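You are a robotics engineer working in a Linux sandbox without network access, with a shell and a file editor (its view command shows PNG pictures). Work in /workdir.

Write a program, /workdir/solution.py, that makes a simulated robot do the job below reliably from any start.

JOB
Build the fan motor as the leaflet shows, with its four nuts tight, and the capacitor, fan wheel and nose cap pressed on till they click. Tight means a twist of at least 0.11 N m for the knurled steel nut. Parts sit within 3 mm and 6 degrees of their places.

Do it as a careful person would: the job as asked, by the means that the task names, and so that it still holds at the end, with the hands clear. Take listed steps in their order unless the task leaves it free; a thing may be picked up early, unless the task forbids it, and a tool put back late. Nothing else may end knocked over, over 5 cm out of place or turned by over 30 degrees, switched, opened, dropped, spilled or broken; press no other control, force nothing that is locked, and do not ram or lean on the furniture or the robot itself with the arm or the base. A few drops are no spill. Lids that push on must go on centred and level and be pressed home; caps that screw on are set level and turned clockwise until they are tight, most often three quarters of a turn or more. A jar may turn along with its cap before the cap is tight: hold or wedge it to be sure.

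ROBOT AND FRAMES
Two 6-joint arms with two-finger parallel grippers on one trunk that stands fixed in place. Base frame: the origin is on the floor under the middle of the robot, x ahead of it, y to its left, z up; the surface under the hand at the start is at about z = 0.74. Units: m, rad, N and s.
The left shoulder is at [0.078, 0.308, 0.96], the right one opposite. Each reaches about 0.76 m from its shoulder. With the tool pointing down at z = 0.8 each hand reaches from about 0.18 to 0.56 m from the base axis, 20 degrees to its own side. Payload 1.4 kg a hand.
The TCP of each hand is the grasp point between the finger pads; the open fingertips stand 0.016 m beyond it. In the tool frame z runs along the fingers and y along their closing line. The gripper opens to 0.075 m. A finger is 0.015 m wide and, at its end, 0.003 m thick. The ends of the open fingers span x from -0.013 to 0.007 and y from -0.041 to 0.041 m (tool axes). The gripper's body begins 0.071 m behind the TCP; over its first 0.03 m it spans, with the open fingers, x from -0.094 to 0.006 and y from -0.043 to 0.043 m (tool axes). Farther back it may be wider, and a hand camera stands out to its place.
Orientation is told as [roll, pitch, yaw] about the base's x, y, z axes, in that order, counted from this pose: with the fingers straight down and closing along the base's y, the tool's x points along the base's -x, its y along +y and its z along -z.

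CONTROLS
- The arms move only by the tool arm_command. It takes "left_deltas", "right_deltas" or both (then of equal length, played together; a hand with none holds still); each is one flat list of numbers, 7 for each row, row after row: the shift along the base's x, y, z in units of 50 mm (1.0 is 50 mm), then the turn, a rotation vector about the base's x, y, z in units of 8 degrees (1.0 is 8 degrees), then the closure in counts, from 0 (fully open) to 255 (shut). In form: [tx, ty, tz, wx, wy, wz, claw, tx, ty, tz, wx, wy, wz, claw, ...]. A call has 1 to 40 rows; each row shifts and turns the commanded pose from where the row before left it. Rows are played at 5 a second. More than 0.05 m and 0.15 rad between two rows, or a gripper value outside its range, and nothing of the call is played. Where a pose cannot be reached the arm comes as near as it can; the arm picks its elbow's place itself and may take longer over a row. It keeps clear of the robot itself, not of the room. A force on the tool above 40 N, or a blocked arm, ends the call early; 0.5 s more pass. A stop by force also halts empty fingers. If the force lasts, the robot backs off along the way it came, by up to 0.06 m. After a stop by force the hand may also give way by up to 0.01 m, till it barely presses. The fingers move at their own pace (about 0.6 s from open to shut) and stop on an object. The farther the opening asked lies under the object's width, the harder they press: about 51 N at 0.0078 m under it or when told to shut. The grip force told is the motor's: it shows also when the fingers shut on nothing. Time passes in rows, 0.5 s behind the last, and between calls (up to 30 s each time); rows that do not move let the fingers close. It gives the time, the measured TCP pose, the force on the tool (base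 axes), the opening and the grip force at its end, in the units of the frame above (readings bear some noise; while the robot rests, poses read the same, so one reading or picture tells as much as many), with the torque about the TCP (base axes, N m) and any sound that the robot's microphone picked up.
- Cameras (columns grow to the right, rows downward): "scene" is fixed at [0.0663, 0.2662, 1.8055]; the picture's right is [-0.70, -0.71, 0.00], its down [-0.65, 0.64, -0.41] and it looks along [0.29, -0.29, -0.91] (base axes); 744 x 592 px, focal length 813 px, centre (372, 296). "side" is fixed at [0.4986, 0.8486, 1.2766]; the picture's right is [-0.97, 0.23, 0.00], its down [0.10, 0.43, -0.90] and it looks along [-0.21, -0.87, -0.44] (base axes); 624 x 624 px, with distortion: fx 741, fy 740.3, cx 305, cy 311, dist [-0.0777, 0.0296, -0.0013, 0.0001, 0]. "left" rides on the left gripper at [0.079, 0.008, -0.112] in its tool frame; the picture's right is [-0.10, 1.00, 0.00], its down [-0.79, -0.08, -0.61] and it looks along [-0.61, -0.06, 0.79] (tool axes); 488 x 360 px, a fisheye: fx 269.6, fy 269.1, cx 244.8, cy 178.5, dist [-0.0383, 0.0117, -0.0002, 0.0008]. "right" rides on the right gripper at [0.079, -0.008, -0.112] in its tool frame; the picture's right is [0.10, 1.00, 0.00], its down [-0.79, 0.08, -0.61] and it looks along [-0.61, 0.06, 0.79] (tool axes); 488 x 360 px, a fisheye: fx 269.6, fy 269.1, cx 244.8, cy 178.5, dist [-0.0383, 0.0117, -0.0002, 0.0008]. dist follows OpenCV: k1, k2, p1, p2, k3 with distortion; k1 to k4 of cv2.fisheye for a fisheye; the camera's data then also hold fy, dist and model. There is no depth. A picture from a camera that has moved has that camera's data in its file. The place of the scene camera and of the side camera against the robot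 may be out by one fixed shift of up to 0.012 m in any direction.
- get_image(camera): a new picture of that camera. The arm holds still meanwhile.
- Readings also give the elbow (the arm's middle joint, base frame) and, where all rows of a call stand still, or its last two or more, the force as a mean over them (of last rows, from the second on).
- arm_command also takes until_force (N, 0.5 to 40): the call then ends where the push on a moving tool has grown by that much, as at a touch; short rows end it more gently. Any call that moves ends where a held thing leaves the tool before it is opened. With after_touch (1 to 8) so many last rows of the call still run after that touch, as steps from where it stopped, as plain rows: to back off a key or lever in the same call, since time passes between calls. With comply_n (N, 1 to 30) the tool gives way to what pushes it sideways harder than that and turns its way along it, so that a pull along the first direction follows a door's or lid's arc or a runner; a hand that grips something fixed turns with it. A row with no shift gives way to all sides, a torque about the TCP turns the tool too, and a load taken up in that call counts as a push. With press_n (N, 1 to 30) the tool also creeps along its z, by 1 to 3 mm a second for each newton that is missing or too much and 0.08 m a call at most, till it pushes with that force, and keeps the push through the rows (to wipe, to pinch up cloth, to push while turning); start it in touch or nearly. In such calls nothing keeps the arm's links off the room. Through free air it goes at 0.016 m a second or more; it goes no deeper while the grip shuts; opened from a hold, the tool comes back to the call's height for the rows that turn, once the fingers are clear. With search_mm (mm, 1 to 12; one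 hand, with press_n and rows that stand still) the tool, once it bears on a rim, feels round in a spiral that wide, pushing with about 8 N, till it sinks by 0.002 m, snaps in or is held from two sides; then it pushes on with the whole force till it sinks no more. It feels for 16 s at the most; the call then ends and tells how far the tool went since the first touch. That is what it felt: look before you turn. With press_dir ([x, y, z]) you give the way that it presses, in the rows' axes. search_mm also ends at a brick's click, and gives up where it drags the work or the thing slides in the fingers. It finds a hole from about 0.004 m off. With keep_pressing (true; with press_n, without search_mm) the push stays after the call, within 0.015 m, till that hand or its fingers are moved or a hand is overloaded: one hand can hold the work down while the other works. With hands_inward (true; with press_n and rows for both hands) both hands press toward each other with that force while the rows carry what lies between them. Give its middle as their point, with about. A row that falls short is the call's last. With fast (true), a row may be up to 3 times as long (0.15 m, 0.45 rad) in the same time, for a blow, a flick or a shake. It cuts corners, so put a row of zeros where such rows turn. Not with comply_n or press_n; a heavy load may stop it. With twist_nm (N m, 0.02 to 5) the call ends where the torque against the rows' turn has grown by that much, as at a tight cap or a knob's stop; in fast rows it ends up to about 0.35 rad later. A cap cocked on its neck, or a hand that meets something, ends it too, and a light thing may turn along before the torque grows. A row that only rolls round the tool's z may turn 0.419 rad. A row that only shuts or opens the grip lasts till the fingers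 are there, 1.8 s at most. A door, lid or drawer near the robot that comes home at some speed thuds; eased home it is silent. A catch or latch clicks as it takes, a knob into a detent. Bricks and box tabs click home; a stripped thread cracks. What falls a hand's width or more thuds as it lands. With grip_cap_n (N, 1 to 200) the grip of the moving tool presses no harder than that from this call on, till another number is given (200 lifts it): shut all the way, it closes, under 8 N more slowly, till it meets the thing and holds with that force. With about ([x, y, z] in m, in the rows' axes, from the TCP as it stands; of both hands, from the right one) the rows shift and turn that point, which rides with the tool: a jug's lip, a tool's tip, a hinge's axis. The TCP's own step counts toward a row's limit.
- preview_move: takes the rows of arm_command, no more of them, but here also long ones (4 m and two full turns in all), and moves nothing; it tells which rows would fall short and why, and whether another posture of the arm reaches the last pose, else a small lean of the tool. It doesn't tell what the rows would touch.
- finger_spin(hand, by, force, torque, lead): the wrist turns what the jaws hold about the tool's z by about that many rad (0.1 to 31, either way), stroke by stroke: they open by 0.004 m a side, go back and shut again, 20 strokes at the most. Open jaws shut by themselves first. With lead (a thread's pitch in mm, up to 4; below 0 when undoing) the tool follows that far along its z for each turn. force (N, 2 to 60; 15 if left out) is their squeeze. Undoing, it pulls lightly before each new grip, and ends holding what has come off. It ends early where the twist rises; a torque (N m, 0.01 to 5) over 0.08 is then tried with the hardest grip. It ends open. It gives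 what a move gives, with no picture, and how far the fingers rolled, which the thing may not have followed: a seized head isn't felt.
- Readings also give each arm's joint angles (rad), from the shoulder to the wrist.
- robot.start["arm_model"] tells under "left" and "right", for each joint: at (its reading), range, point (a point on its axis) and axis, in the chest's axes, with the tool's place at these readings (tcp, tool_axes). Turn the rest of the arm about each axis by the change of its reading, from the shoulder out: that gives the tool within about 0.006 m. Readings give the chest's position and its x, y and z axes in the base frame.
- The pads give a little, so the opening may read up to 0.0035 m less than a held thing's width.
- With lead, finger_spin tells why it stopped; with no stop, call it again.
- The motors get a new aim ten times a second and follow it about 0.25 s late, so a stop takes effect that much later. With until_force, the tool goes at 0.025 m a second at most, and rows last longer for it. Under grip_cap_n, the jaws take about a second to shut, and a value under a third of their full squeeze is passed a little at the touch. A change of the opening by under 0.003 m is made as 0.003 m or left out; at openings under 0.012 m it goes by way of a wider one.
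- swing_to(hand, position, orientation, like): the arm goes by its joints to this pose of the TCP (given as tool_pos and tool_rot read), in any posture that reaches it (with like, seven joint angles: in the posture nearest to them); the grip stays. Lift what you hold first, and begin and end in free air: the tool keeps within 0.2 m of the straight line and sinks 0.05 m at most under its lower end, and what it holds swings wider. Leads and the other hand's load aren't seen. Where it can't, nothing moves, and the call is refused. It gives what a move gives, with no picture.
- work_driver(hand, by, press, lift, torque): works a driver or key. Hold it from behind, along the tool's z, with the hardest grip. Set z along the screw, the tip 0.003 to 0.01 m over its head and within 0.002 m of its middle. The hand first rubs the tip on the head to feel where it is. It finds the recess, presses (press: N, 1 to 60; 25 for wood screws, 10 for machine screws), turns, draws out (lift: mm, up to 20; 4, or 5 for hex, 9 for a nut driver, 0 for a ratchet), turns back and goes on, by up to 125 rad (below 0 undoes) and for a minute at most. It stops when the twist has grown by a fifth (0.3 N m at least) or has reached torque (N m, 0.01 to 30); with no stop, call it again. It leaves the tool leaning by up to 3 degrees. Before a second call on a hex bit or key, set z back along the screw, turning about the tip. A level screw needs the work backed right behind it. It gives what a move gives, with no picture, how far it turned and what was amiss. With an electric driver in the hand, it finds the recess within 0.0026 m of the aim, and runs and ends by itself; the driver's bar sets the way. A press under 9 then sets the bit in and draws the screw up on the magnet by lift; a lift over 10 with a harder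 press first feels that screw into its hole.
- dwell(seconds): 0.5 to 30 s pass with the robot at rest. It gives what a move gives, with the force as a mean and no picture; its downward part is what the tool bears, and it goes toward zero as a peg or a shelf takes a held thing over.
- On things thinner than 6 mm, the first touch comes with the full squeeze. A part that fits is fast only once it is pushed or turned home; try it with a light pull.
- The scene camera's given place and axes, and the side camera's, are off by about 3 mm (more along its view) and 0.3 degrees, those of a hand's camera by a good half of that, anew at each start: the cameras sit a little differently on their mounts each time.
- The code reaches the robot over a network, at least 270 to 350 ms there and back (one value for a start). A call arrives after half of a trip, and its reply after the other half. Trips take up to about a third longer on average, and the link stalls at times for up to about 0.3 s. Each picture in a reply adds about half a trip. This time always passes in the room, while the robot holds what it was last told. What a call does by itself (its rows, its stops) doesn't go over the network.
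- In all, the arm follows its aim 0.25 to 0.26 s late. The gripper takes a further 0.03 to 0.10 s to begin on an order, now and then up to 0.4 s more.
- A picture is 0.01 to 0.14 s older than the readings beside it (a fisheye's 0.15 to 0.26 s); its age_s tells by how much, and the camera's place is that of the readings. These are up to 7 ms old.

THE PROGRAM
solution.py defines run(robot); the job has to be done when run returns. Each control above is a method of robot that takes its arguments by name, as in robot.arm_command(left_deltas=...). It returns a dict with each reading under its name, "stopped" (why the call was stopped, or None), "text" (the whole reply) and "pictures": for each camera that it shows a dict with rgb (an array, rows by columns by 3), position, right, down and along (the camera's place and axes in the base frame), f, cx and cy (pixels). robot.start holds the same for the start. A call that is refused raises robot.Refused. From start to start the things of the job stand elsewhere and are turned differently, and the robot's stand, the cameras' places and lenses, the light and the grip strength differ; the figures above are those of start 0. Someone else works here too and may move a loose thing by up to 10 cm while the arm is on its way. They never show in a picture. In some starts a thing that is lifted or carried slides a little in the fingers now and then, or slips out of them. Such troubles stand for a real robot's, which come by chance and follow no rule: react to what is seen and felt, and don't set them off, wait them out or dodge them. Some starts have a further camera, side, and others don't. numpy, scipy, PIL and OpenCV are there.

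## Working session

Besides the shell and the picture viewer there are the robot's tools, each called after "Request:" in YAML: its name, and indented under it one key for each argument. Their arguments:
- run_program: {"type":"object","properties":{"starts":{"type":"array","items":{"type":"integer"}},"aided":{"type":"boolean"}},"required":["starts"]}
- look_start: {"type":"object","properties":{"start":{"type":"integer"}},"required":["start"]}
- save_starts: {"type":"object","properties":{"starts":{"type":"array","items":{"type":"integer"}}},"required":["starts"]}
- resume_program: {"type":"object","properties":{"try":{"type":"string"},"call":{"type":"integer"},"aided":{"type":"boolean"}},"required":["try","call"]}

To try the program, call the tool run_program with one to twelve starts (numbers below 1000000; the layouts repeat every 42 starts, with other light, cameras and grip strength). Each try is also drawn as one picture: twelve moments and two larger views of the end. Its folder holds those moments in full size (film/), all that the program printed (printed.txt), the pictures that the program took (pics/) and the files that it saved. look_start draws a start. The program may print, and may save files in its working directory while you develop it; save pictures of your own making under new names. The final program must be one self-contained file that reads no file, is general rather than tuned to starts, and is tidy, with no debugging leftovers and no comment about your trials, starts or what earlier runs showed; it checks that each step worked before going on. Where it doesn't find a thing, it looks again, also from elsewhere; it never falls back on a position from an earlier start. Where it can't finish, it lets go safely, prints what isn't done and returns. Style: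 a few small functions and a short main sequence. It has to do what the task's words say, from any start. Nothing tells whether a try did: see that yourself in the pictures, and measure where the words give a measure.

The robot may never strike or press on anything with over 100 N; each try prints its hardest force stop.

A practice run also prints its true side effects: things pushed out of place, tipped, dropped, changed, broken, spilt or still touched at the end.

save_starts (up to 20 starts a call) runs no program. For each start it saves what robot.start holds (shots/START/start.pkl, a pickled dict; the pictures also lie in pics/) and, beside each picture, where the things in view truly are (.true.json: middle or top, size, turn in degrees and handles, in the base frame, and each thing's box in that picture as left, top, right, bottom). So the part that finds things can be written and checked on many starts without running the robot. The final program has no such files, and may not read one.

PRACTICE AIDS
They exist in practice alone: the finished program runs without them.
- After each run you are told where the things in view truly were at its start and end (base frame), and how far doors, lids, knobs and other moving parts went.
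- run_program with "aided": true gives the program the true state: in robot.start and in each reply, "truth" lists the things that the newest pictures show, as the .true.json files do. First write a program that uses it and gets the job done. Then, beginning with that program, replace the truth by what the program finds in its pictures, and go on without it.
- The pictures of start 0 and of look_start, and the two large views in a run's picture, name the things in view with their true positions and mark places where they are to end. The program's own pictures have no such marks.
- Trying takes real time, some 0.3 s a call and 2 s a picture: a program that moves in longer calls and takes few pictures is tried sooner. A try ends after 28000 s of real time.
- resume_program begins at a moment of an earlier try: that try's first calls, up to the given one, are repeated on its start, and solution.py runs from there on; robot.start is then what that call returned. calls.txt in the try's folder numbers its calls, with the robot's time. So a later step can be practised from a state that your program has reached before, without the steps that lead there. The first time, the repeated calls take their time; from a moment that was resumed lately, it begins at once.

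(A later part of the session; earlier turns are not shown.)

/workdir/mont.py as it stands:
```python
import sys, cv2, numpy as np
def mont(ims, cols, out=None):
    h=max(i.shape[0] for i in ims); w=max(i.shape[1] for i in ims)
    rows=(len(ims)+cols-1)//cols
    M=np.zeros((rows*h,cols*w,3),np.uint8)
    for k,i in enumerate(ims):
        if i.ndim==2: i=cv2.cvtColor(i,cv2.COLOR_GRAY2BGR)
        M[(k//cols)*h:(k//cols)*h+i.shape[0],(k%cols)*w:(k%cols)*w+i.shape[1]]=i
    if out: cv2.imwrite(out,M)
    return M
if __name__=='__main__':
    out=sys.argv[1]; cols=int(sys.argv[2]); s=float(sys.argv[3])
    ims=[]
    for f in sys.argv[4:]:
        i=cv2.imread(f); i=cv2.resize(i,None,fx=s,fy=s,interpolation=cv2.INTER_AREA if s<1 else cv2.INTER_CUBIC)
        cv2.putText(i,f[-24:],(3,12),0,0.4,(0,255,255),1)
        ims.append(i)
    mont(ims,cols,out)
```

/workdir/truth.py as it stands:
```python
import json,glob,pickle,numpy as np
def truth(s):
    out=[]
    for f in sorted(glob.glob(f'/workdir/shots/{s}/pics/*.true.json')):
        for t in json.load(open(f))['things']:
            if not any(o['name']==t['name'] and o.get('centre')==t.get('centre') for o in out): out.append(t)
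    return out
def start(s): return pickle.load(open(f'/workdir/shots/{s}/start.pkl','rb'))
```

```bash
cd /workdir; python3 -c "
from truth import *
for s in list(range(42))+[42,43,44]:
    T=truth(s)
    def f(n): return ' '.join('(%3d,%4d%s)'%(t['centre'][0]*1000,t['centre'][1]*1000, ('' if t['tilt']==0 else ' t%d'%t['tilt'])+(' LOW' if t['foot_top_z'][0]<0.745 else '')) for t in T if n in t['name'])
    def y(n): return [t['yaw'] for t in T if n in t['name']]
    st=start(s)
    print(s,'side' in st,'ring',f('felt'),'plate',f('bearing'),y('bearing'),'bush',f('bush'),'core',f('core'),'rot',f('rotor'),'cap',f('capac'),'fan',f('fan'))
    print('      nuts',f('nut'),'sleeves',f('sleeve'),'col',f('collar'))
"
```

```text
0 False ring (429, 130) plate (499,-180) [-90.0] bush (390, 113) core (461, 219) rot (268,  50) cap (262,  -1 t90) fan (455,-332 t5)
      nuts (439,-163) (338,-192) (339,-277) (345,-323) sleeves (376, 287) (388, 188) (528, 220) (345,-114) col (534,  65)
1 False ring (379,  30) plate (449,-280) [-90.0] bush (495, -30) core (424, 113) rot (280, -75) cap (387,-280 t90) fan (374,-459 t4)
      nuts (217,-231) (184,-344 LOW) (238,-434) (239,-406) sleeves (205, 277) (263,  54) (314,  81) (486, 131) col (307, -20)
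2 False ring (479,  80) plate (549,-230) [-90.0] bush (441,  49) core (512, 166) rot (401, 157) cap (297, -51 t90) fan (501,-434 t4)
      nuts (480,-204) (310,-236) (393,-311) (399,-465) sleeves (481, 309) (413, 206) (372, -74) (398, 112) col (594, -74)
3 False ring (529, 130) plate (599,-180) [-90.0] bush (633,  25) core (591, 264) rot (509, 203) cap (424,-170 t90) fan (549,-327)
      nuts (357,  10) (489,-231) (415,-340) (484,-439 LOW) sleeves (386, 374) (441, 222) (388,  59) (418,  -7) col (556,  70)
4 False ring (479,  80) plate (549,-230) [-90.0] bush (469,  39) core (560, 209) rot (335, -47) cap (449,-215) fan (453,-354 t2)
      nuts (295,-188) (303,-319) (563,-349) (427,-445) sleeves (378, 235) (405, 159) (413, 118) (356,-133) col (529,  85)
5 False ring (479, -20) plate (549,-330) [-90.0] bush (406, -66) core (565, 108) rot (344,-103) cap (313,-223 t90) fan (499,-478)
      nuts (305,-271) (316,-422) (367,-553) (370,-486) sleeves (452, 157) (463,  26) (396,  80) (352,  33) col (580,  -9)
6 False ring (429, 130) plate (499,-180) [-90.0] bush (522,  63) core (484, 240) rot (383, 201) cap (237,-140 t113 LOW) fan (428,-433 t9 LOW)
      nuts (319,-161) (266,-440 LOW) (404,-302) (325,-415) sleeves (546, 307) (297,  17) (311, 135) (445, 169) col (539, -25)
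7 False ring (379,  30) plate (449,-280) [-90.0] bush (481,-122) core (457,  95) rot (369, 142) cap (198,-106 t90) fan (399,-428)
      nuts (288,-258) (167,-308 t180 LOW) (224,-401) (292,-423) sleeves (350, 196) (485, 169) (268, 109) (271,-178) col (462,  -6)
8 False ring (479,  30) plate (549,-280) [-90.0] bush (400,  50) core (534, 140) rot (357, -33) cap (343,-272 t90) fan (497,-438 t4)
      nuts (298,-143) (280,-462 LOW) (368,-390) (380,-514) sleeves (421, 236) (460,  91) (446, 165) (547,  78) col (579, -27)
9 False ring (529,  80) plate (599,-230) [-90.0] bush (474, -94) core (584, 190) rot (398,  13) cap (517,-181 t90) fan (549,-378)
      nuts (355,  40) (531,-278) (396,-447) (441,-430) sleeves (427, 270) (424,-121) (395,-168) (492, 122) col (455, 105)
10 False ring (529,  80) plate (599,-230) [-90.0] bush (447,-107) core (625, 197) rot (373, 128) cap (499,-215) fan (549,-377)
      nuts (438,-215) (486,-278) (534,-484 LOW) (405,-434) sleeves (544, 252) (432, 208) (370,  31) (419, 102) col (457, -56)
11 False ring (479, -20) plate (549,-330) [-90.0] bush (581,-182) core (497, 113) rot (380,  20) cap (303,-196 t90) fan (496,-499 t5)
      nuts (299, -92) (587,-401) (326,-505) (328,-433) sleeves (390, 225) (358, 114) (352, -81) (460,  40) col (468, -60)
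12 False ring (529,  80) plate (599,-230) [-90.0] bush (641, 106) core (597, 219) rot (418, 121) cap (499,-215) fan (554,-442)
      nuts (350,-141) (350,-284) (374,-338) (443,-451) sleeves (554, 301) (382,  17) (433, -38) (419,  25) col (628,  48)
13 False ring (529,  80) plate (599,-230) [-90.0] bush (633,  58) core (585, 181) rot (416,  11) cap (459,-219 t90) fan (549,-378)
      nuts (336, -93 LOW) (422,-278) (486,-487 LOW) (378,-485 LOW) sleeves (407, 312) (373,  63) (580, 112) (436, 159) col (441, -50)
14 False ring (529, 130) plate (599,-180) [-90.0] bush (577, 158) core (391, 173) rot (375,  81) cap (363,-142 t90) fan (549,-328)
      nuts (448,-156) (357,-308) (406,-256) (420,-321) sleeves (547, 324) (384, -22) (636, 167) (414, -11) col (536,  78)
15 False ring (479,  30) plate (549,-280) [-90.0] bush (420,  -8) core (509, 155) rot (375, -68) cap (449,-265) fan (499,-428)
      nuts (339,-250) (279,-500 t90 LOW) (332,-546 LOW) (393,-350) sleeves (425, 207) (322,  82) (410,-190) (375, 125) col (594,  -3)
16 False ring (379,  80) plate (449,-230) [-90.0] bush (303, -45) core (466, 151) rot (256, -47) cap (183,  68 t116 LOW) fan (399,-378)
      nuts (296,-216) (184,-423 LOW) (290,-348) (245,-416) sleeves (449, 266) (366, 181) (277,  88) (334,-195) col (355,  39)
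17 False ring (529,  80) plate (599,-230) [-90.0] bush (509,  27) core (436, 137) rot (514, 205) cap (463,-192 t90) fan (549,-378)
      nuts (346,-200) (488,-252) (389,-304) (424,-461) sleeves (424, 230) (411,  -7) (375,-141) (399,  57) col (621, -17)
18 False ring (379,  80) plate (449,-230) [-90.0] bush (488,  34) core (464, 166) rot (416, 143 t90 LOW) cap (188, -65 t127 LOW) fan (405,-449)
      nuts (305,-225) (217,-465) (435,-316) (256,-484 t90 LOW) sleeves (413, 261) (385, 193) (353, 139) (254,  51) col (476, -47)
19 False ring (529, 130) plate (599,-180) [-90.0] bush (478, 111) core (584, 240) rot (455, 212) cap (425,-165 t90) fan (527,-419 t8 LOW)
      nuts (383,-159) (334,-267 t90 LOW) (524,-285) (405,-405) sleeves (429, 291) (596, 166) (413, 261) (374,  50) col (624,  38)
20 False ring (429, 130) plate (499,-180) [-90.0] bush (345,  42) core (500, 176) rot (353, 256) cap (354,-156 t90) fan (449,-328)
      nuts (262, -80) (269,-287) (275,-334) (299,-415) sleeves (458, 350) (341, 170) (333, -65) (378, 168) col (372, -19)
21 False ring (529,  80) plate (599,-230) [-90.0] bush (621, -99) core (371, 210) rot (476, 220) cap (405,-205 t90) fan (549,-378)
      nuts (352,  12) (354,-316) (390,-393) (444,-384) sleeves (378, 326) (443, 126) (468, 164) (420,-100) col (637, -19)
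22 False ring (479,  30) plate (549,-280) [-90.0] bush (394, -42) core (382,-117) rot (323, -16) cap (296,-128 t90) fan (512,-441 t4)
      nuts (304,-234) (436,-294) (396,-502) (382,-552 LOW) sleeves (532, 244) (501, 152) (384, -11) (496,  72) col (556, -25)
23 False ring (479, -20) plate (549,-330) [-90.0] bush (576,-185) core (543,  60) rot (397, 110) cap (498,-324 t90) fan (516,-504 t7)
      nuts (300, -67) (283,-577 LOW) (395,-479) (380,-544) sleeves (552, 179) (359,-129) (383,  36) (364,  -8) col (582,-106)
24 False ring (479,  30) plate (549,-280) [-90.0] bush (492,  -9) core (485, 166) rot (372, -18) cap (369,-268 t90) fan (519,-447 t3)
      nuts (304, -64) (319,-391) (324,-438) (399,-411) sleeves (472, 248) (560,  72) (517, 101) (327,-158) col (533,  16)
25 False ring (529,  80) plate (599,-230) [-90.0] bush (441, -49) core (594, 220) rot (393, 116) cap (499,-215) fan (549,-377)
      nuts (432,-217) (334,-417 LOW) (391,-455) (468,-484 t90 LOW) sleeves (393, 267) (371,-126) (428, -99) (454, 132) col (593,  78)
26 False ring (529,  80) plate (599,-230) [-90.0] bush (632, -48) core (604, 139) rot (392, 182) cap (499,-215) fan (533,-444 t4)
      nuts (346,-102) (433,-248) (413,-367) (398,-440) sleeves (522, 294) (489, 123) (384, -63) (464,-170) col (440,  99)
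27 False ring (529, 130) plate (599,-180) [-90.0] bush (449,  46) core (621, 167) rot (413, 268) cap (344, 105 t90) fan (532,-378)
      nuts (335,  52 LOW) (452,-209) (392,-265) (389,-306) sleeves (486, 324) (407,  84) (436, 145) (460, 198) col (630,  97)
28 False ring (529,  30) plate (599,-280) [-90.0] bush (466, -44) core (614, 124) rot (515, 134) cap (328,-182 t64 LOW) fan (581,-425 t5)
      nuts (369,-268) (477,-325) (414,-361) (462,-538 LOW) sleeves (476, 235) (426, 138) (394,-120) (447,  66) col (471, -84)
29 False ring (529, 130) plate (599,-180) [-90.0] bush (642, -15) core (539, 255) rot (397, 227) cap (537,-150 t90) fan (551,-378 t3)
      nuts (346,  36) (352,-292) (450,-324) (391,-378) sleeves (347, 354) (434, -54) (375,  18) (372, -50) col (492,  71)
30 False ring (379,  80) plate (449,-230) [-90.0] bush (422,  89) core (434, 190) rot (227, 124) cap (349,-215) fan (399,-377)
      nuts (166, -93 t180 LOW) (168,-265 t180 LOW) (321,-501 t90 LOW) (239,-401) sleeves (437, 275) (227, -24) (279, 190) (270,  -5) col (378,  26)
31 False ring (529,  30) plate (599,-280) [-90.0] bush (634, -76) core (601, 105) rot (509,  86) cap (359,-230 t90) fan (540,-470 t5)
      nuts (335, -74 t90 LOW) (326,-413 t90 LOW) (423,-421) (497,-361) sleeves (386, 253) (426,  10) (424, 122) (601,-181) col (564, -26)
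32 False ring (429,  30) plate (499,-280) [-90.0] bush (505, -15) core (336, -81) rot (305,  48) cap (261, -94 t90) fan (449,-428)
      nuts (253, -11) (235,-500 t90 LOW) (333,-452) (346,-532 t90 LOW) sleeves (252, 269) (430, 116) (341, 143) (304, 136) col (504, -97)
33 False ring (379,  80) plate (449,-230) [-90.0] bush (298, -93) core (419, 182) rot (232,  26) cap (210,-215 t90) fan (399,-378)
      nuts (212,-148) (195,-326) (245,-493 LOW) (233,-404) sleeves (423, 264) (284, 136) (305, 198) (224, -19) col (421, 106)
34 False ring (429, -20) plate (499,-330) [-90.0] bush (496, -69) core (286,  42) rot (397, 105) cap (298,-319 t90) fan (408,-557)
      nuts (249,-283) (252,-466) (349,-416) (286,-582 LOW) sleeves (305, 208) (356,  43) (353,  81) (309,-216) col (353,-134)
35 False ring (479,  80) plate (549,-230) [-90.0] bush (548,  26) core (345,  75) rot (400, 200) cap (449,-215) fan (499,-378)
      nuts (367,-214) (274,-410 t90 LOW) (355,-333) (466,-485 LOW) sleeves (457, 254) (333,-127) (355,-181) (464, 137) col (555, -71)
36 False ring (529,  30) plate (599,-280) [-90.0] bush (460,-118) core (584, 140) rot (400, 149) cap (335,-166 t119 LOW) fan (581,-511)
      nuts (318, -42 t180 LOW) (346,-547 t180 LOW) (441,-547 LOW) (441,-415) sleeves (634, 200) (398, -46) (605,  72) (395,-129) col (455, -70)
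37 False ring (429,  30) plate (499,-280) [-90.0] bush (543, -30) core (484, 140) rot (322,-112) cap (251,-224 t90) fan (423,-404 t4)
      nuts (266,-132) (266,-479) (374,-548 LOW) (342,-511) sleeves (272, 272) (386,  77) (285, -39) (333,  28) col (542,   4)
38 False ring (429, -20) plate (499,-330) [-90.0] bush (528,-113) core (484,  90) rot (299,   3) cap (386,-313) fan (449,-498 t5)
      nuts (245,-317) (410,-368) (340,-543) (355,-402) sleeves (371, 186) (288,-176) (397,  23) (288, -67) col (486,   6)
39 False ring (429,  80) plate (499,-230) [-90.0] bush (446,  36) core (454, 148) rot (318, 124) cap (262,-174 t90) fan (446,-421)
      nuts (254, -48) (254,-238) (323,-319) (336,-401) sleeves (400, 227) (323,  75) (309, -97) (297, -36) col (359,  16)
40 False ring (429,  30) plate (499,-280) [-90.0] bush (359,-124) core (474, 166) rot (379, 140) cap (235,-108 t113 LOW) fan (466,-501 t4)
      nuts (261,-212) (252,-317) (283,-508) (365,-514) sleeves (297, 290 LOW) (322,  89) (378,  87) (300, -90) col (390,  -2)
41 False ring (379, 130) plate (449,-180) [-90.0] bush (477,  30) core (434, 240) rot (234, -25) cap (349,-165) fan (399,-328)
      nuts (195,-107) (381,-218) (263,-248) (259,-416) sleeves (330, 371) (336, 221) (246, 206) (273, 123) col (339, 101)
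42 False ring (429, 130) plate (499,-180) [-90.0] bush (390, 113) core (461, 219) rot (268,  50) cap (262,  -1 t90) fan (455,-332 t5)
      nuts (439,-163) (338,-192) (339,-277) (345,-323) sleeves (376, 287) (388, 188) (528, 220) (345,-114) col (534,  65)
43 False ring (379,  30) plate (449,-280) [-90.0] bush (495, -30) core (424, 113) rot (280, -75) cap (387,-279 t90) fan (374,-458 t4)
      nuts (217,-231) (184,-344 LOW) (238,-434) (239,-406) sleeves (205, 277) (263,  54) (314,  81) (486, 131) col (307, -20)
44 False ring (479,  80) plate (549,-230) [-90.0] bush (441,  49) core (512, 166) rot (401, 157) cap (297, -51 t90) fan (501,-434 t4)
      nuts (480,-204) (310,-236) (393,-311) (399,-465) sleeves (481, 309) (413, 206) (372, -74) (398, 112) col (594, -74)
```

```bash
cd /workdir; cat > solution.py <<'E'
import numpy as np, time, os
def run(robot):
    print(os.getcwd(), os.listdir('.'))
    print([k for k in robot.start])
    for t in robot.start.get('truth',[]): print(t)
    t=time.time()
    r=robot.arm_command(right_deltas=[0,0.5,0,0,0,0,0]*6)
    print(time.time()-t, list(r), list(r['pictures']))
    print(r['text'])
    t=time.time()
    r=robot.get_image(camera='right')
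    print(time.time()-t, list(r), list(r['pictures']))
    print(r['text'])
    print(r.get('truth'))
    t=time.time()
    r=robot.preview_move(right_deltas=[6,0,-3,0,0,0,0])
    print(time.time()-t, r)
    r=robot.dwell(seconds=1)
    print(r['text'])
E
```

```text
(no output)
```

Request:
run_program:
  starts: [0]
  aided: true

```text
start 0: the program ran to its end; ended at 5 s after 4 calls; force stops 0; side effects: none; picture: runs/004_start0/film.png
truly, at the start (base frame, m): bronze bush middle [0.39, 0.113, 0.759], turned -14.0 degrees; oil felt ring middle [0.429, 0.13, 0.762], turned -90.0 degrees; wound motor core middle [0.461, 0.219, 0.769], turned -161.0 degrees; motor rotor middle [0.268, 0.05, 0.813], turned -2.0 degrees; red shaft collar middle [0.534, 0.065, 0.757], turned -142.0 degrees; black stud sleeve middle [0.376, 0.287, 0.76], turned 177.0 degrees; black stud sleeve middle [0.388, 0.188, 0.76], turned 121.0 degrees; black stud sleeve middle [0.528, 0.22, 0.76], turned -109.0 degrees; black stud sleeve middle [0.345, -0.114, 0.76], turned 4.0 degrees; bearing plate middle [0.499, -0.18, 0.769], turned -90.0 degrees; knurled steel nut middle [0.439, -0.163, 0.758], turned -180.0 degrees; knurled steel nut middle [0.338, -0.192, 0.758], turned -153.0 degrees; knurled steel nut middle [0.339, -0.277, 0.758], turned -167.0 degrees; knurled steel nut middle [0.345, -0.323, 0.758], turned 122.0 degrees; black run capacitor middle [0.262, -0.001, 0.758], turned -169.0 degrees; teal fan wheel middle [0.455, -0.332, 0.77], turned 81.0 degrees
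truly, at the end (base frame, m): bronze bush middle [0.39, 0.113, 0.759], turned -14.0 degrees; oil felt ring middle [0.429, 0.13, 0.762], turned -90.0 degrees; wound motor core middle [0.461, 0.219, 0.769], turned -161.0 degrees; motor rotor middle [0.268, 0.05, 0.813], turned -2.0 degrees; red shaft collar middle [0.534, 0.065, 0.757], turned -142.0 degrees; black stud sleeve middle [0.376, 0.287, 0.76], turned 177.0 degrees; black stud sleeve middle [0.388, 0.188, 0.76], turned 121.0 degrees; black stud sleeve middle [0.528, 0.22, 0.76], turned -109.0 degrees; black stud sleeve middle [0.345, -0.114, 0.76], turned 4.0 degrees; bearing plate middle [0.499, -0.18, 0.769], turned -90.0 degrees; knurled steel nut middle [0.439, -0.163, 0.758], turned -180.0 degrees; knurled steel nut middle [0.338, -0.192, 0.758], turned -153.0 degrees; knurled steel nut middle [0.339, -0.277, 0.758], turned -167.0 degrees; knurled steel nut middle [0.345, -0.323, 0.758], turned 122.0 degrees; black run capacitor middle [0.262, -0.001, 0.758], turned -169.0 degrees; teal fan wheel middle [0.455, -0.332, 0.77], turned 81.0 degrees
 0.013], 'yaw': -142.0, 'tilt': 0, 'foot_top_z': [0.751, 0.764]}, {'name': 'black stud sleeve', 'centre': [0.376, 0.287, 0.76], 'size': [0.012, 0.012, 0.018], 'yaw': 177.0, 'tilt': 0, 'foot_top_z': [0.751, 0.769]}, {'name': 'black stud sleeve', 'centre': [0.388, 0.188, 0.76], 'size': [0.012, 0.012, 0.018], 'yaw': 121.0, 'tilt': 0, 'foot_top_z': [0.751, 0.769]}, {'name': 'black stud sleeve', 'centre': [0.528, 0.22, 0.76], 'size': [0.012, 0.012, 0.018], 'yaw': -109.0, 'tilt': 0, 'foot_top_z': [0.751, 0.769]}, {'name': 'black stud sleeve', 'centre': [0.345, -0.114, 0.76], 'size': [0.012, 0.012, 0.018], 'yaw': 4.0, 'tilt': 0, 'foot_top_z': [0.751, 0.769]}, {'name':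 'bearing plate', 'centre': [0.499, -0.18, 0.769], 'size': [0.076, 0.058, 0.016], 'yaw': -90.0, 'tilt': 0, 'foot_top_z': [0.761, 0.777]}, {'name': 'knurled steel nut', 'centre': [0.439, -0.163, 0.758], 'size': [0.015, 0.015, 0.014], 'yaw': -180.0, 'tilt': 0, 'foot_top_z': [0.751, 0.765]}, {'name': 'knurled steel nut', 'centre': [0.338, -0.192, 0.758], 'size': [0.015, 0.015, 0.014], 'yaw': -153.0, 'tilt': 0, 'foot_top_z': [0.751, 0.765]}, {'name': 'knurled steel nut', 'centre': [0.339, -0.277, 0.758], 'size': [0.015, 0.015, 0.014], 'yaw': -167.0, 'tilt': 0, 'foot_top_z': [0.751, 0.765]}, {'name': 'knurled steel nut', 'centre': [0.345, -0.323, 0.758], 'size': [0.015, 0.015, 0.014], 'yaw': 122.0, 'tilt': 0, 'foot_top_z': [0.751, 0.765]}, {'name': 'black run capacitor', 'centre': [0.262, -0.001, 0.758], 'size': [0.015, 0.037, 0.033], 'yaw': -169.0, 'tilt': 90, 'foot_top_z': [0.751, 0.766]}, {'name': 'teal fan wheel', 'centre': [0.455, -0.332, 0.77], 'size': [0.135, 0.154, 0.026], 'yaw': 81.0, 'tilt': 5, 'foot_top_z': [0.75, 0.79]}], 'pictures': {}}
time: 4.7
left_tool_pos: [0.2826, 0.4244, 0.9671]
left_tool_rot: [0.005, 0.009, 0.004]
left_force: [0.6, 0.5, 0.6]
left_mean force: [0.03, 0.12, 0.16]
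left_moment: [0.03, 0.03, -0.01]
left_finger_gap: 0.0752
left_grip_force: 0.0
left_joint angles: [-0.433, 0.091, 0.0, 1.784, 1.272, 1.58, -0.429]
left_elbow: [0.1003, 0.3179, 1.2232]
right_tool_pos: [0.3159, -0.0876, 0.97]
right_tool_rot: [0.014, -0.005, 0.011]
right_force: [-3.4, -2.0, -1.4]
right_mean force: [-3.51, -2.39, -1.5]
right_moment: [0.08, 0.01, 0.06]
right_finger_gap: 0.0752
right_grip_force: 0.0
right_joint angles: [0.614, 0.358, 0.0, 1.44, 1.332, 1.562, 0.604]
right_elbow: [0.152, -0.235, 1.2071]
chest position: [0.0, 0.0001, 0.9602]
chest axes: [[1.0, 0.0, 0.0], [0.0, 1.0, 0.0], [0.0, 0.0, 1.0]]
```

```bash
cd /workdir; ls -R runs/004_start0; cat runs/004_start0/calls.txt; cut -c1-600 runs/004_start0/printed.txt | head -70
```

```text
runs/004_start0:
calls.txt
film
film.png
pics
printed.txt
solution.py

runs/004_start0/film:
00_0s.png
01_0s.png
02_0s.png
03_0s.png
04_0s.png
05_0s.png
06_5s.png
07_5s.png
08_5s.png
09_5s.png
10_5s.png
11_5s.png

runs/004_start0/pics:
000_left.json
000_left.png
000_right.json
000_right.png
000_scene.json
000_scene.png
000_side.json
000_side.png
002_right.json
002_right.png
1 2.0 s arm_command
2 2.4 s get_image
3 2.9 s preview_move
4 4.7 s dwell
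/workdir/runs/004_start0 ['.link', 'solution.py', 'printed.txt', 'pics']
['stopped', 'text', 'time', 'left_tool_pos', 'left_tool_rot', 'left_force', 'left_moment', 'left_finger_gap', 'left_grip_force', 'left_joint angles', 'left_elbow', 'right_tool_pos', 'right_tool_rot', 'right_force', 'right_moment', 'right_finger_gap', 'right_grip_force', 'right_joint angles', 'right_elbow', 'chest position', 'chest axes', 'truth', 'pictures', 'arm_model']
{'name': 'bronze bush', 'centre': [0.39, 0.113, 0.759], 'size': [0.016, 0.016, 0.016], 'yaw': -14.0, 'tilt': 0, 'foot_top_z': [0.751, 0.767]}
{'name': 'oil felt ring', 'centre': [0.429, 0.13, 0.762], 'size': [0.031, 0.031, 0.006], 'yaw': -90.0, 'tilt': 0, 'foot_top_z': [0.759, 0.765]}
{'name': 'wound motor core', 'centre': [0.461, 0.219, 0.769], 'size': [0.076, 0.058, 0.036], 'yaw': -161.0, 'tilt': 0, 'foot_top_z': [0.751, 0.787]}
{'name': 'motor rotor', 'centre': [0.268, 0.05, 0.813], 'size': [0.034, 0.034, 0.124], 'yaw': -2.0, 'tilt': 0, 'foot_top_z': [0.751, 0.875]}
{'name': 'red shaft collar', 'centre': [0.534, 0.065, 0.757], 'size': [0.015, 0.015, 0.013], 'yaw': -142.0, 'tilt': 0, 'foot_top_z': [0.751, 0.764]}
{'name': 'black stud sleeve', 'centre': [0.376, 0.287, 0.76], 'size': [0.012, 0.012, 0.018], 'yaw': 177.0, 'tilt': 0, 'foot_top_z': [0.751, 0.769]}
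{'name': 'black stud sleeve', 'centre': [0.388, 0.188, 0.76], 'size': [0.012, 0.012, 0.018], 'yaw': 121.0, 'tilt': 0, 'foot_top_z': [0.751, 0.769]}
{'name': 'black stud sleeve', 'centre': [0.528, 0.22, 0.76], 'size': [0.012, 0.012, 0.018], 'yaw': -109.0, 'tilt': 0, 'foot_top_z': [0.751, 0.769]}
{'name': 'black stud sleeve', 'centre': [0.345, -0.114, 0.76], 'size': [0.012, 0.012, 0.018], 'yaw': 4.0, 'tilt': 0, 'foot_top_z': [0.751, 0.769]}
{'name': 'bearing plate', 'centre': [0.499, -0.18, 0.769], 'size': [0.076, 0.058, 0.016], 'yaw': -90.0, 'tilt': 0, 'foot_top_z': [0.761, 0.777]}
{'name': 'knurled steel nut', 'centre': [0.439, -0.163, 0.758], 'size': [0.015, 0.015, 0.014], 'yaw': -180.0, 'tilt': 0, 'foot_top_z': [0.751, 0.765]}
{'name': 'knurled steel nut', 'centre': [0.338, -0.192, 0.758], 'size': [0.015, 0.015, 0.014], 'yaw': -153.0, 'tilt': 0, 'foot_top_z': [0.751, 0.765]}
{'name': 'knurled steel nut', 'centre': [0.339, -0.277, 0.758], 'size': [0.015, 0.015, 0.014], 'yaw': -167.0, 'tilt': 0, 'foot_top_z': [0.751, 0.765]}
{'name': 'knurled steel nut', 'centre': [0.345, -0.323, 0.758], 'size': [0.015, 0.015, 0.014], 'yaw': 122.0, 'tilt': 0, 'foot_top_z': [0.751, 0.765]}
{'name': 'black run capacitor', 'centre': [0.262, -0.001, 0.758], 'size': [0.015, 0.037, 0.033], 'yaw': -169.0, 'tilt': 90, 'foot_top_z': [0.751, 0.766]}
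{'name': 'teal fan wheel', 'centre': [0.455, -0.332, 0.77], 'size': [0.135, 0.154, 0.026], 'yaw': 81.0, 'tilt': 5, 'foot_top_z': [0.75, 0.79]}
0.9483907222747803 ['stopped', 'text', 'time', 'left_tool_pos', 'left_tool_rot', 'left_force', 'left_moment', 'left_finger_gap', 'left_grip_force', 'left_joint angles', 'left_elbow', 'right_tool_pos', 'right_tool_rot', 'right_force', 'right_moment', 'right_finger_gap', 'right_grip_force', 'right_joint angles', 'right_elbow', "right joints allow a turn about the tool's z of", 'chest position', 'chest axes', 'truth', 'pictures'] []
time: 2.0
left_tool_pos: [0.2826, 0.4244, 0.9671]
left_tool_rot: [0.005, 0.009, 0.004]
left_force: [-0.5, 0.2, 0.0]
left_moment: [-0.01, 0.01, -0.02]
left_finger_gap: 0.0752
left_grip_force: 0.0
left_joint angles: [-0.433, 0.091, 0.0, 1.784, 1.272, 1.58, -0.429]
left_elbow: [0.1003, 0.3179, 1.2232]
right_tool_pos: [0.3158, -0.0878, 0.97]
right_tool_rot: [0.012, -0.005, 0.011]
right_force: [-5.1, -3.5, -2.0]
right_moment: [0.06, -0.02, 0.05]
right_finger_gap: 0.0752
right_grip_force: 0.1
right_joint angles: [0.614, 0.358, 0.0, 1.44, 1.332, 1.564, 0.604]
right_elbow: [0.152, -0.235, 1.2071]
right joints allow a turn about the tool's z of: [1.396, -2.793]
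chest position: [0.0, 0.0001, 0.9602]
chest axes: [[1.0, 0.0, 0.0], [0.0, 1.0, 0.0], [0.0, 0.0, 1.0]]
0.9638583660125732 ['stopped', 'text', 'taken', 'truth', 'pictures'] ['right']
taken
[{'name': 'bronze bush', 'centre': [0.39, 0.113, 0.759], 'size': [0.016, 0.016, 0.016], 'yaw': -14.0, 'tilt': 0, 'foot_top_z': [0.751, 0.767]}, {'name': 'oil felt ring', 'centre': [0.429, 0.13, 0.762], 'size': [0.031, 0.031, 0.006], 'yaw': -90.0, 'tilt': 0, 'foot_top_z': [0.759, 0.765]}, {'name': 'wound motor core', 'centre': [0.461, 0.219, 0.769], 'size': [0.076, 0.058, 0.036], 'yaw': -161.0, 'tilt': 0, 'foot_top_z': [0.751, 0.787]}, {'name': 'motor rotor', 'centre': [0.268, 0.05, 0.813], 'size': [0.034, 0.034, 0.124], 'yaw': -2.0, 'tilt': 0, 'foot_top_z': [0.751, 0.875]}, {'name': 'red shaft
0.3132803440093994 {'stopped': None, 'text': 'right hand would fall short: row 1 (row 1: joint 4 at its end (1 is at the shoulder); short by 0.157 m and 0.0 rad; no clear posture reaches the last pose from here)', 'right hand would fall short': 'row 1 (row 1: joint 4 at its end (1 is at the shoulder); short by 0.157 m and 0.0 rad; no clear posture reaches the last pose from here)', 'truth': [{'name': 'bronze bush', 'centre': [0.39, 0.113, 0.759], 'size': [0.016, 0.016, 0.016], 'yaw': -14.0, 'tilt': 0, 'foot_top_z': [0.751, 0.767]}, {'name': 'oil felt ring', 'centre': [0.429, 0.13, 0.762], 'siz
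time: 4.7
left_tool_pos: [0.2826, 0.4244, 0.9671]
left_tool_rot: [0.005, 0.009, 0.004]
left_force: [0.6, 0.5, 0.6]
left_mean force: [0.03, 0.12, 0.16]
left_moment: [0.03, 0.03, -0.01]
left_finger_gap: 0.0752
left_grip_force: 0.0
left_joint angles: [-0.433, 0.091, 0.0, 1.784, 1.272, 1.58, -0.429]
left_elbow: [0.1003, 0.3179, 1.2232]
right_tool_pos: [0.3159, -0.0876, 0.97]
right_tool_rot: [0.014, -0.005, 0.011]
right_force: [-3.4, -2.0, -1.4]
right_mean force: [-3.51, -2.39, -1.5]
right_moment: [0.08, 0.01, 0.06]
right_finger_gap: 0.0752
right_grip_force: 0.0
right_joint angles: [0.614, 0.358, 0.0, 1.44, 1.332, 1.562, 0.604]
right_elbow: [0.152, -0.235, 1.2071]
chest position: [0.0, 0.0001, 0.9602]
chest axes: [[1.0, 0.0, 0.0], [0.0, 1.0, 0.0], [0.0, 0.0, 1.0]]
```

```bash
cd /workdir; python3 -c "
from truth import *
L=[]
for s in range(60):
    st=start(s)
    for c in ('scene','side'):
        if c in st['pictures']:
            p=st['pictures'][c]
            r=[t for t in truth(s) if 'felt' in t['name']][0]['centre']
            b=np.array([r[0]+0.02,r[1]-0.16,0.77])
            d=np.linalg.norm(b-p['position'])
            L.append((d/p['f']*1000,s,c,p['rgb'].shape[:2],np.round(p['position'],2).tolist(),p.get('model')))
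for l in sorted(L)[:14]+sorted(L)[-14:]: print('%.2f'%l[0],*l[1:])
print(sum('side' in start(s)['pictures'] for s in range(60)))
for s in range(0,60,6):
    st=start(s)
    print(s,[(p['f'],p['rgb'].shape,p.get('model'),p.get('dist')) for c,p in st['pictures'].items() if c in('left','right')][0], st['chest position'],st['left_tool_pos'],st['right_tool_pos'], st['right_finger_gap'])
"
```

```text
1.14 16 scene (592, 744) [0.28, 0.74, 1.18] None
1.16 19 scene (592, 744) [0.04, 0.69, 1.1] None
1.18 52 scene (592, 744) [0.06, 0.68, 1.09] None
1.18 7 scene (592, 744) [0.09, 0.69, 1.07] None
1.22 25 scene (592, 744) [0.47, 0.84, 1.13] None
1.22 2 scene (592, 744) [0.11, 0.75, 1.15] None
1.23 35 side (624, 624) [0.02, 0.66, 1.14] radial
1.23 4 scene (592, 744) [0.36, 0.86, 1.08] None
1.23 58 side (624, 624) [0.23, 0.73, 1.23] radial
1.23 3 scene (592, 744) [-0.07, -0.77, 1.06] None
1.24 49 side (624, 624) [0.19, 0.69, 1.1] radial
1.25 50 scene (592, 744) [0.31, 0.74, 1.13] None
1.25 30 scene (592, 744) [0.11, 0.7, 1.29] None
1.26 48 scene (592, 744) [0.33, 0.78, 1.19] None
2.24 36 side (624, 624) [0.12, 0.03, 1.88] radial
2.26 2 side (624, 624) [-0.09, 1.35, 1.6] radial
2.26 53 side (624, 624) [-0.04, -0.32, 2.18] radial
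2.28 26 side (624, 624) [-0.26, -0.73, 1.19] radial
2.29 33 scene (592, 744) [0.02, -0.02, 1.47] None
2.29 25 side (624, 624) [-0.11, 1.49, 1.3] radial
2.32 14 side (624, 624) [-0.23, 1.5, 1.31] radial
2.37 22 side (624, 624) [-0.3, 1.41, 1.39] radial
2.38 44 side (624, 624) [-0.59, 1.3, 1.37] radial
2.40 27 side (624, 624) [-0.63, 1.25, 1.44] radial
2.59 49 scene (592, 744) [0.02, -0.02, 1.47] None
2.77 1 scene (592, 744) [0.02, -0.02, 1.48] None
2.80 18 scene (592, 744) [0.03, -0.01, 1.48] None
2.83 43 scene (592, 744) [0.03, -0.01, 1.48] None
60
0 (269.6, (360, 488, 3), 'fisheye', array([-0.0383,  0.0117, -0.0002,  0.0008])) [0.0, 0.0001, 0.9602] [0.2826, 0.4244, 0.9671] [0.3156, -0.2383, 0.9706] 0.0752
6 (269.6, (360, 488, 3), 'fisheye', array([-0.0383,  0.0117, -0.0002,  0.0008])) [-0.0, 0.0001, 0.96] [0.2719, 0.034, 0.9708] [0.3226, -0.2279, 0.971] 0.0751
12 (269.6, (360, 488, 3), 'fisheye', array([-0.0383,  0.0117, -0.0002,  0.0008])) [0.0001, 0.0001, 0.9601] [0.2941, 0.4108, 0.9917] [0.3255, -0.2231, 0.9704] 0.075
18 (269.6, (360, 488, 3), 'fisheye', array([-0.0383,  0.0117, -0.0002,  0.0008])) [-0.0, 0.0, 0.9601] [0.2926, 0.4127, 0.9695] [0.3585, -0.2382, 0.9707] 0.0749
24 (269.6, (360, 488, 3), 'fisheye', array([-0.0383,  0.0117, -0.0002,  0.0008])) [0.0, -0.0, 0.9599] [0.3035, 0.3807, 0.9664] [0.3092, -0.2447, 0.9705] 0.0751
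30 (269.6, (360, 488, 3), 'fisheye', array([-0.0383,  0.0117, -0.0002,  0.0008])) [0.0001, -0.0002, 0.9601] [0.2715, 0.0268, 0.9708] [0.3007, -0.2556, 0.9705] 0.0749
36 (269.6, (360, 488, 3), 'fisheye', array([-0.0383,  0.0117, -0.0002,  0.0008])) [-0.0, -0.0001, 0.96] [0.3095, 0.3695, 0.9677] [0.1794, -0.5302, 0.9987] 0.075
42 (269.6, (360, 488, 3), 'fisheye', array([-0.0383,  0.0117, -0.0002,  0.0008])) [0.0, -0.0001, 0.96] [0.2838, 0.4253, 0.9673] [0.3373, -0.2056, 0.9705] 0.075
48 (269.6, (360, 488, 3), 'fisheye', array([-0.0383,  0.0117, -0.0002,  0.0008])) [0.0001, -0.0, 0.96] [0.2718, 0.0369, 0.9705] [0.3073, -0.2477, 0.9706] 0.075
54 (269.6, (360, 488, 3), 'fisheye', array([-0.0383,  0.0117, -0.0002,  0.0008])) [0.0001, -0.0002, 0.96] [0.2945, 0.4114, 0.9694] [0.3548, -0.2354, 0.9707] 0.075
```

```bash
cd /workdir; cat > lib0.py <<'E'
import numpy as np, cv2, pickle
from scipy.spatial.transform import Rotation as Rot
DOWN=np.diag([-1.,1,-1])
def rv(v): return Rot.from_rotvec(v).as_matrix()
def lg(R): return Rot.from_matrix(R).as_rotvec()
def rpy2R(r): return Rot.from_euler('xyz',r).as_matrix()@DOWN
def R2rpy(R): return Rot.from_matrix(R@DOWN).as_euler('xyz')
def tool(yaw,lean=0.,roll=0.):
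    "yaw about z; lean>0: fingers point forward (away from camera side)"
    return rv([0,0,yaw])@rv([0,-lean,0])@rv([roll,0,0])@DOWN
class Kin:
    def __init__(s,start,side):
        m=start['arm_model'][side]; k=[0,1,3,4,5,6]
        c=np.array(start['chest position'])
        s.at=np.array(m['at'])[k]; s.rng=np.array(m['range'])[k]
        s.pt=np.array(m['point'])[k]+c; s.ax=np.array(m['axis'])[k]; s.ax/=np.linalg.norm(s.ax,axis=1)[:,None]
        s.tcp=np.array(m['tcp'])+c; s.R=Rot.from_matrix(np.array(m['tool_axes']).T).as_matrix()
    def fk(s,q):
        R=np.eye(3); t=np.zeros(3); P=[];A=[]
        for i in range(6):
            P.append(R@s.pt[i]+t); A.append(R@s.ax[i])
            Q=cv2.Rodrigues(s.ax[i]*(q[i]-s.at[i]))[0]
            t=t+R@(s.pt[i]-Q@s.pt[i]); R=R@Q
        p=R@s.tcp+t; A=np.array(A);P=np.array(P)
        J=np.vstack([np.cross(A,p-P).T,A.T])
        return p,R@s.R,J,P
    def ik(s,p,R,q=None):
        q=s.at.copy() if q is None else np.array(q,float)
        for i in range(60):
            a,B,J,_=s.fk(q)
            e=np.r_[p-a,0.3*cv2.Rodrigues(R@B.T)[0].ravel()]; J[3:]*=0.3
            n=np.linalg.norm(e)
            if n<1e-5: break
            d=np.linalg.solve(J.T@J+(1e-5+0.02*n*n)*np.eye(6),J.T@e)
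            q=np.clip(q+d/max(1,abs(d).max()/0.4),s.rng[:,0],s.rng[:,1])
        return q,n
class Arm:
    def __init__(s,robot,side):
        s.robot=robot; s.side=side; s.kin=Kin(robot.start,side); s.claw=0
        s.read(robot.start); s.cp=s.p.copy(); s.cR=s.R.copy()
    def read(s,r):
        h=s.side; s.r=r
        s.p=np.array(r[h+'_tool_pos']); s.R=rpy2R(r[h+'_tool_rot']); s.q=np.array(r[h+'_joint angles'])[[0,1,3,4,5,6]]
        s.f=np.array(r[h+'_force']); s.m=np.array(r[h+'_moment']); s.gap=r[h+'_finger_gap']
    def rows(s,p,R,step=0.04,turn=0.12,hold=0):
        d=np.array(p)-s.cp; w=lg(R@s.cR.T)
        n=int(max(1,np.ceil(np.linalg.norm(d)/step),np.ceil(np.linalg.norm(w)/turn)))
        s.cp=np.array(p,float); s.cR=R
        return [list(d/n/0.05)+list(w/n/np.radians(8))+[s.claw]]*n+[[0]*6+[s.claw]]*hold
    def play(s,rows,**k):
        for i in range(0,len(rows),40):
            r=s.robot.arm_command(**{s.side+'_deltas':[float(x) for row in rows[i:i+40] for x in row]},**k)
            s.read(r)
            if r['stopped']: print('stopped',r['stopped']); break
        return r
    def go(s,p,R,step=0.04,turn=0.12,hold=0,**k):
        return s.play(s.rows(p,R,step,turn,hold),**k)
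    def pic(s):
        return s.robot.get_image(camera=s.side)['pictures'][s.side]
    def err(s):
        return 'dp %s dr %s f %s m %s'%(np.round((s.p-s.cp)*1000,1),np.round(np.degrees(lg(s.R@s.cR.T)),2),s.f,s.m)
def camR(c): return np.array([c['right'],c['down'],c['along']]).T
def proj(c,X,R=None,t=None):
    R=camR(c) if R is None else R; t=np.array(c['position']) if t is None else t
    Y=(np.atleast_2d(X)-t)@R
    if c.get('model')=='fisheye':
        r=np.hypot(Y[:,0],Y[:,1])+1e-12; th=np.arctan2(r,Y[:,2]); k=c['dist']; t2=th*th
        s=th*(1+t2*(k[0]+t2*(k[1]+t2*(k[2]+t2*k[3]))))/r
        return np.c_[c['cx']+c['f']*Y[:,0]*s,c['cy']+c['fy']*Y[:,1]*s]
    x=Y[:,0]/Y[:,2];y=Y[:,1]/Y[:,2]
    if 'dist' in c:
        k1,k2,p1,p2,k3=c['dist'];r2=x*x+y*y;g=1+r2*(k1+r2*(k2+r2*k3))
        x,y=x*g+2*p1*x*y+p2*(r2+2*x*x),y*g+p1*(r2+2*y*y)+2*p2*x*y
    return np.c_[c['cx']+c['f']*x,c['cy']+c.get('fy',c['f'])*y]
def ray(c,uv,R=None):
    R=camR(c) if R is None else R
    uv=np.atleast_2d(np.array(uv,float)); x=(uv[:,0]-c['cx'])/c['f'];y=(uv[:,1]-c['cy'])/c.get('fy',c['f'])
    if c.get('model')=='fisheye':
        d=np.hypot(x,y)+1e-12; th=d.copy(); k=c['dist']
        for i in range(8):
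            t2=th*th; th=d/(1+t2*(k[0]+t2*(k[1]+t2*(k[2]+t2*k[3]))))
        Y=np.c_[x/d*np.sin(th),y/d*np.sin(th),np.cos(th)]
    else:
        if 'dist' in c:
            u=cv2.undistortPoints(np.c_[x,y][:,None],np.eye(3),np.array(c['dist']))[:,0]; x,y=u.T
        Y=np.c_[x,y,np.ones_like(x)]; Y/=np.linalg.norm(Y,axis=1)[:,None]
    return Y@R.T
def onplane(c,uv,z,R=None,t=None):
    d=ray(c,uv,R); t=np.array(c['position']) if t is None else t
    return t+d*((z-t[2])/d[:,2])[:,None]
def ortho(c,x0,x1,y0,y1,z,res,R=None,t=None):
    "x up, y left"
    xs=np.arange(x1,x0,-res); ys=np.arange(y1,y0,-res)
    X,Y=np.meshgrid(xs,ys,indexing='ij')
    uv=proj(c,np.c_[X.ravel(),Y.ravel(),np.full(X.size,z)],R,t).astype(np.float32).reshape(len(xs),len(ys),2)
    return cv2.remap(c['rgb'],uv[...,0],uv[...,1],cv2.INTER_CUBIC)
def loadpic(path):
    import json
    c=json.load(open(path[:-4]+'.json')); c['rgb']=cv2.imread(path)[...,::-1].copy(); return c
E
python3 -c "
from lib0 import *
from truth import *
from mont import mont
ims=[]
for s in (0,42):
    c=start(s)['pictures']['scene']
    ims.append(ortho(c,0.18,0.70,-0.5,0.42,0.751,0.0006)[...,::-1])
mont(ims[:1],1,'v/a.png')
print(onplane(start(0)['pictures']['scene'],[[708/2.2,648/2.2],[785/2.2,576/2.2],[1272/2.2,408/2.2],[467/2.2,992/2.2],[923/2.2,541/2.2]],0.765))
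st=start(0)
k=Kin(st,'right')
print(k.fk(k.at)[:2], rpy2R(st['right_tool_rot']))
c=st['pictures']['right']; R=rpy2R(st['right_tool_rot']); print(R.T@(c['position']-st['right_tool_pos']), (R.T@camR(c)).T)
"
```

```text
[[ 0.44532171 -0.01110882  0.765     ]
 [ 0.4473161  -0.08164887  0.765     ]
 [ 0.30559976 -0.40434175  0.765     ]
 [ 0.38423997  0.24101092  0.765     ]
 [ 0.40194755 -0.16355586  0.765     ]]
(array([ 0.3155, -0.2381,  0.9707]), array([[-0.99998078, -0.00491084,  0.00378565],
       [-0.0048888 ,  0.99997118,  0.0058091 ],
       [-0.00381407,  0.00579048, -0.99997596]])) [[-0.999983   -0.00501492  0.00297492]
 [-0.00499996  0.99997493  0.00501492]
 [-0.003       0.00499996 -0.999983  ]]
[ 0.07830516 -0.0081406  -0.11327754] [[ 9.64114193e-02  9.95305068e-01  3.87254969e-04]
 [-7.85323681e-01  7.63558565e-02 -6.14272699e-01]
 [-6.11458371e-01  5.88872305e-02  7.89042220e-01]]
```

View /workdir/v/a.png

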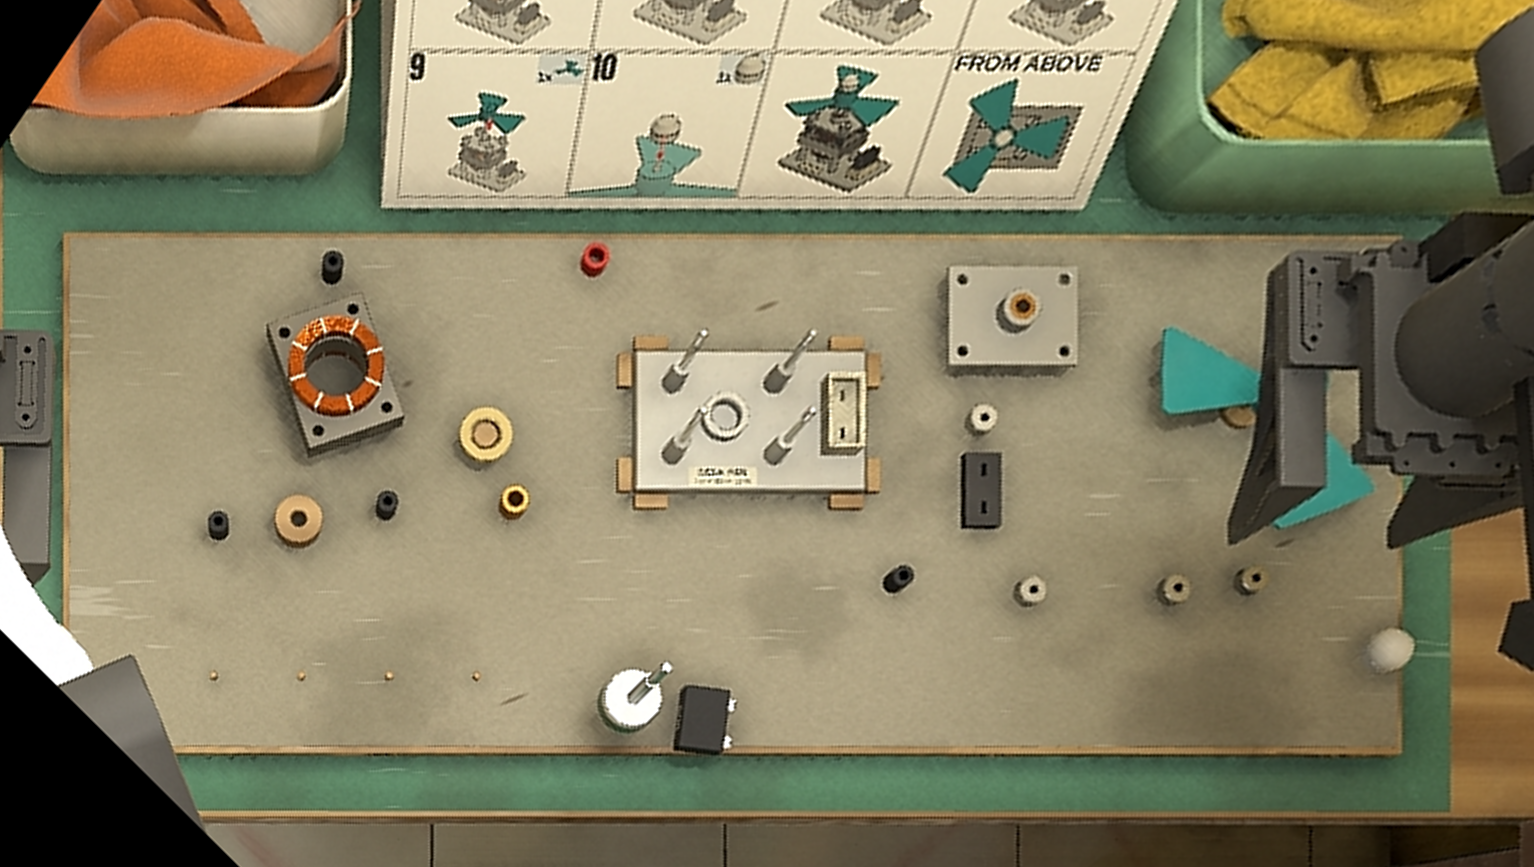

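```bash
cd /workdir; cat > exp1.py <<'E'
def look(a,target,yaw,lean,off=(0.01,0,0.05),tag=''):
    R=tool(np.radians(yaw),np.radians(lean)); p=np.array(target)-R@np.array(off)
    q,e=a.kin.ik(p,R,a.q)
    if e>1e-3: print('unreach',tag,yaw,lean,e); return
    z=max(p[2],a.cp[2],0.92)
    rows=a.rows([a.cp[0],a.cp[1],z],a.cR)+a.rows([p[0],p[1],z],R)+a.rows(p,R,hold=2)
    a.play(rows); c=a.pic(); PICS.append((tag,c,a.q,a.p,a.R)); print(len(PICS)-1,tag,yaw,lean,a.err())
PICS=[]
def run(robot):
    R=Arm(robot,'right'); L=Arm(robot,'left')
    B=[0.449,-0.01,0.79]
    for yaw,lean in ((0,15),(30,15),(60,15),(90,10),(120,0),(-30,15),(-60,10),(30,35),(0,45),(60,45),(35,60)):
        look(R,B,yaw,lean,(0.012,0,0.07),'base')
    for y in (-0.11,-0.01,0.08):
        for x,z in ((0.60,0.79),(0.625,0.85),(0.65,0.91)):
            look(R,[x,y,z],10,38,(0.03,0,0.075),'leaf')
    for yaw,lean in ((0,0),(0,40),(60,55)):
        look(R,[0.499,-0.18,0.77],yaw,lean,(0.012,0,0.05),'plate')
        look(R,[0.455,-0.332,0.77],yaw,lean,(0.012,0,0.06),'fan')
    for yaw,lean in ((0,0),(30,30),(60,55)):
        look(R,[0.306,-0.404,0.76],yaw-40,lean,(0.012,0,0.04),'nose')
    for yaw,lean in ((0,0),(30,30),(60,55)):
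        look(R,[0.338,-0.192,0.76],yaw,lean,(0.012,0,0.04),'nut')
    for yaw,lean in ((60,20),(90,35),(60,55)):
        look(R,[0.262,-0.02,0.76],yaw,lean,(0.012,0,0.06),'cap')
    R.go([0.3,-0.3,0.95],tool(0))
    for yaw,lean in ((0,0),(-30,30),(-60,55)):
        look(L,[0.461,0.219,0.77],yaw,lean,(0.012,0,0.05),'core')
        look(L,[0.41,0.12,0.76],yaw,lean,(0.012,0,0.05),'felt')
    for yaw,lean in ((-60,30),(-60,55)):
        look(L,[0.268,0.05,0.80],yaw,lean,(0.02,0,0.09),'rotor')
    pickle.dump(PICS,open('pics.pkl','wb'))
E
cat lib0.py exp1.py > solution.py
```

```text
(no output)
```

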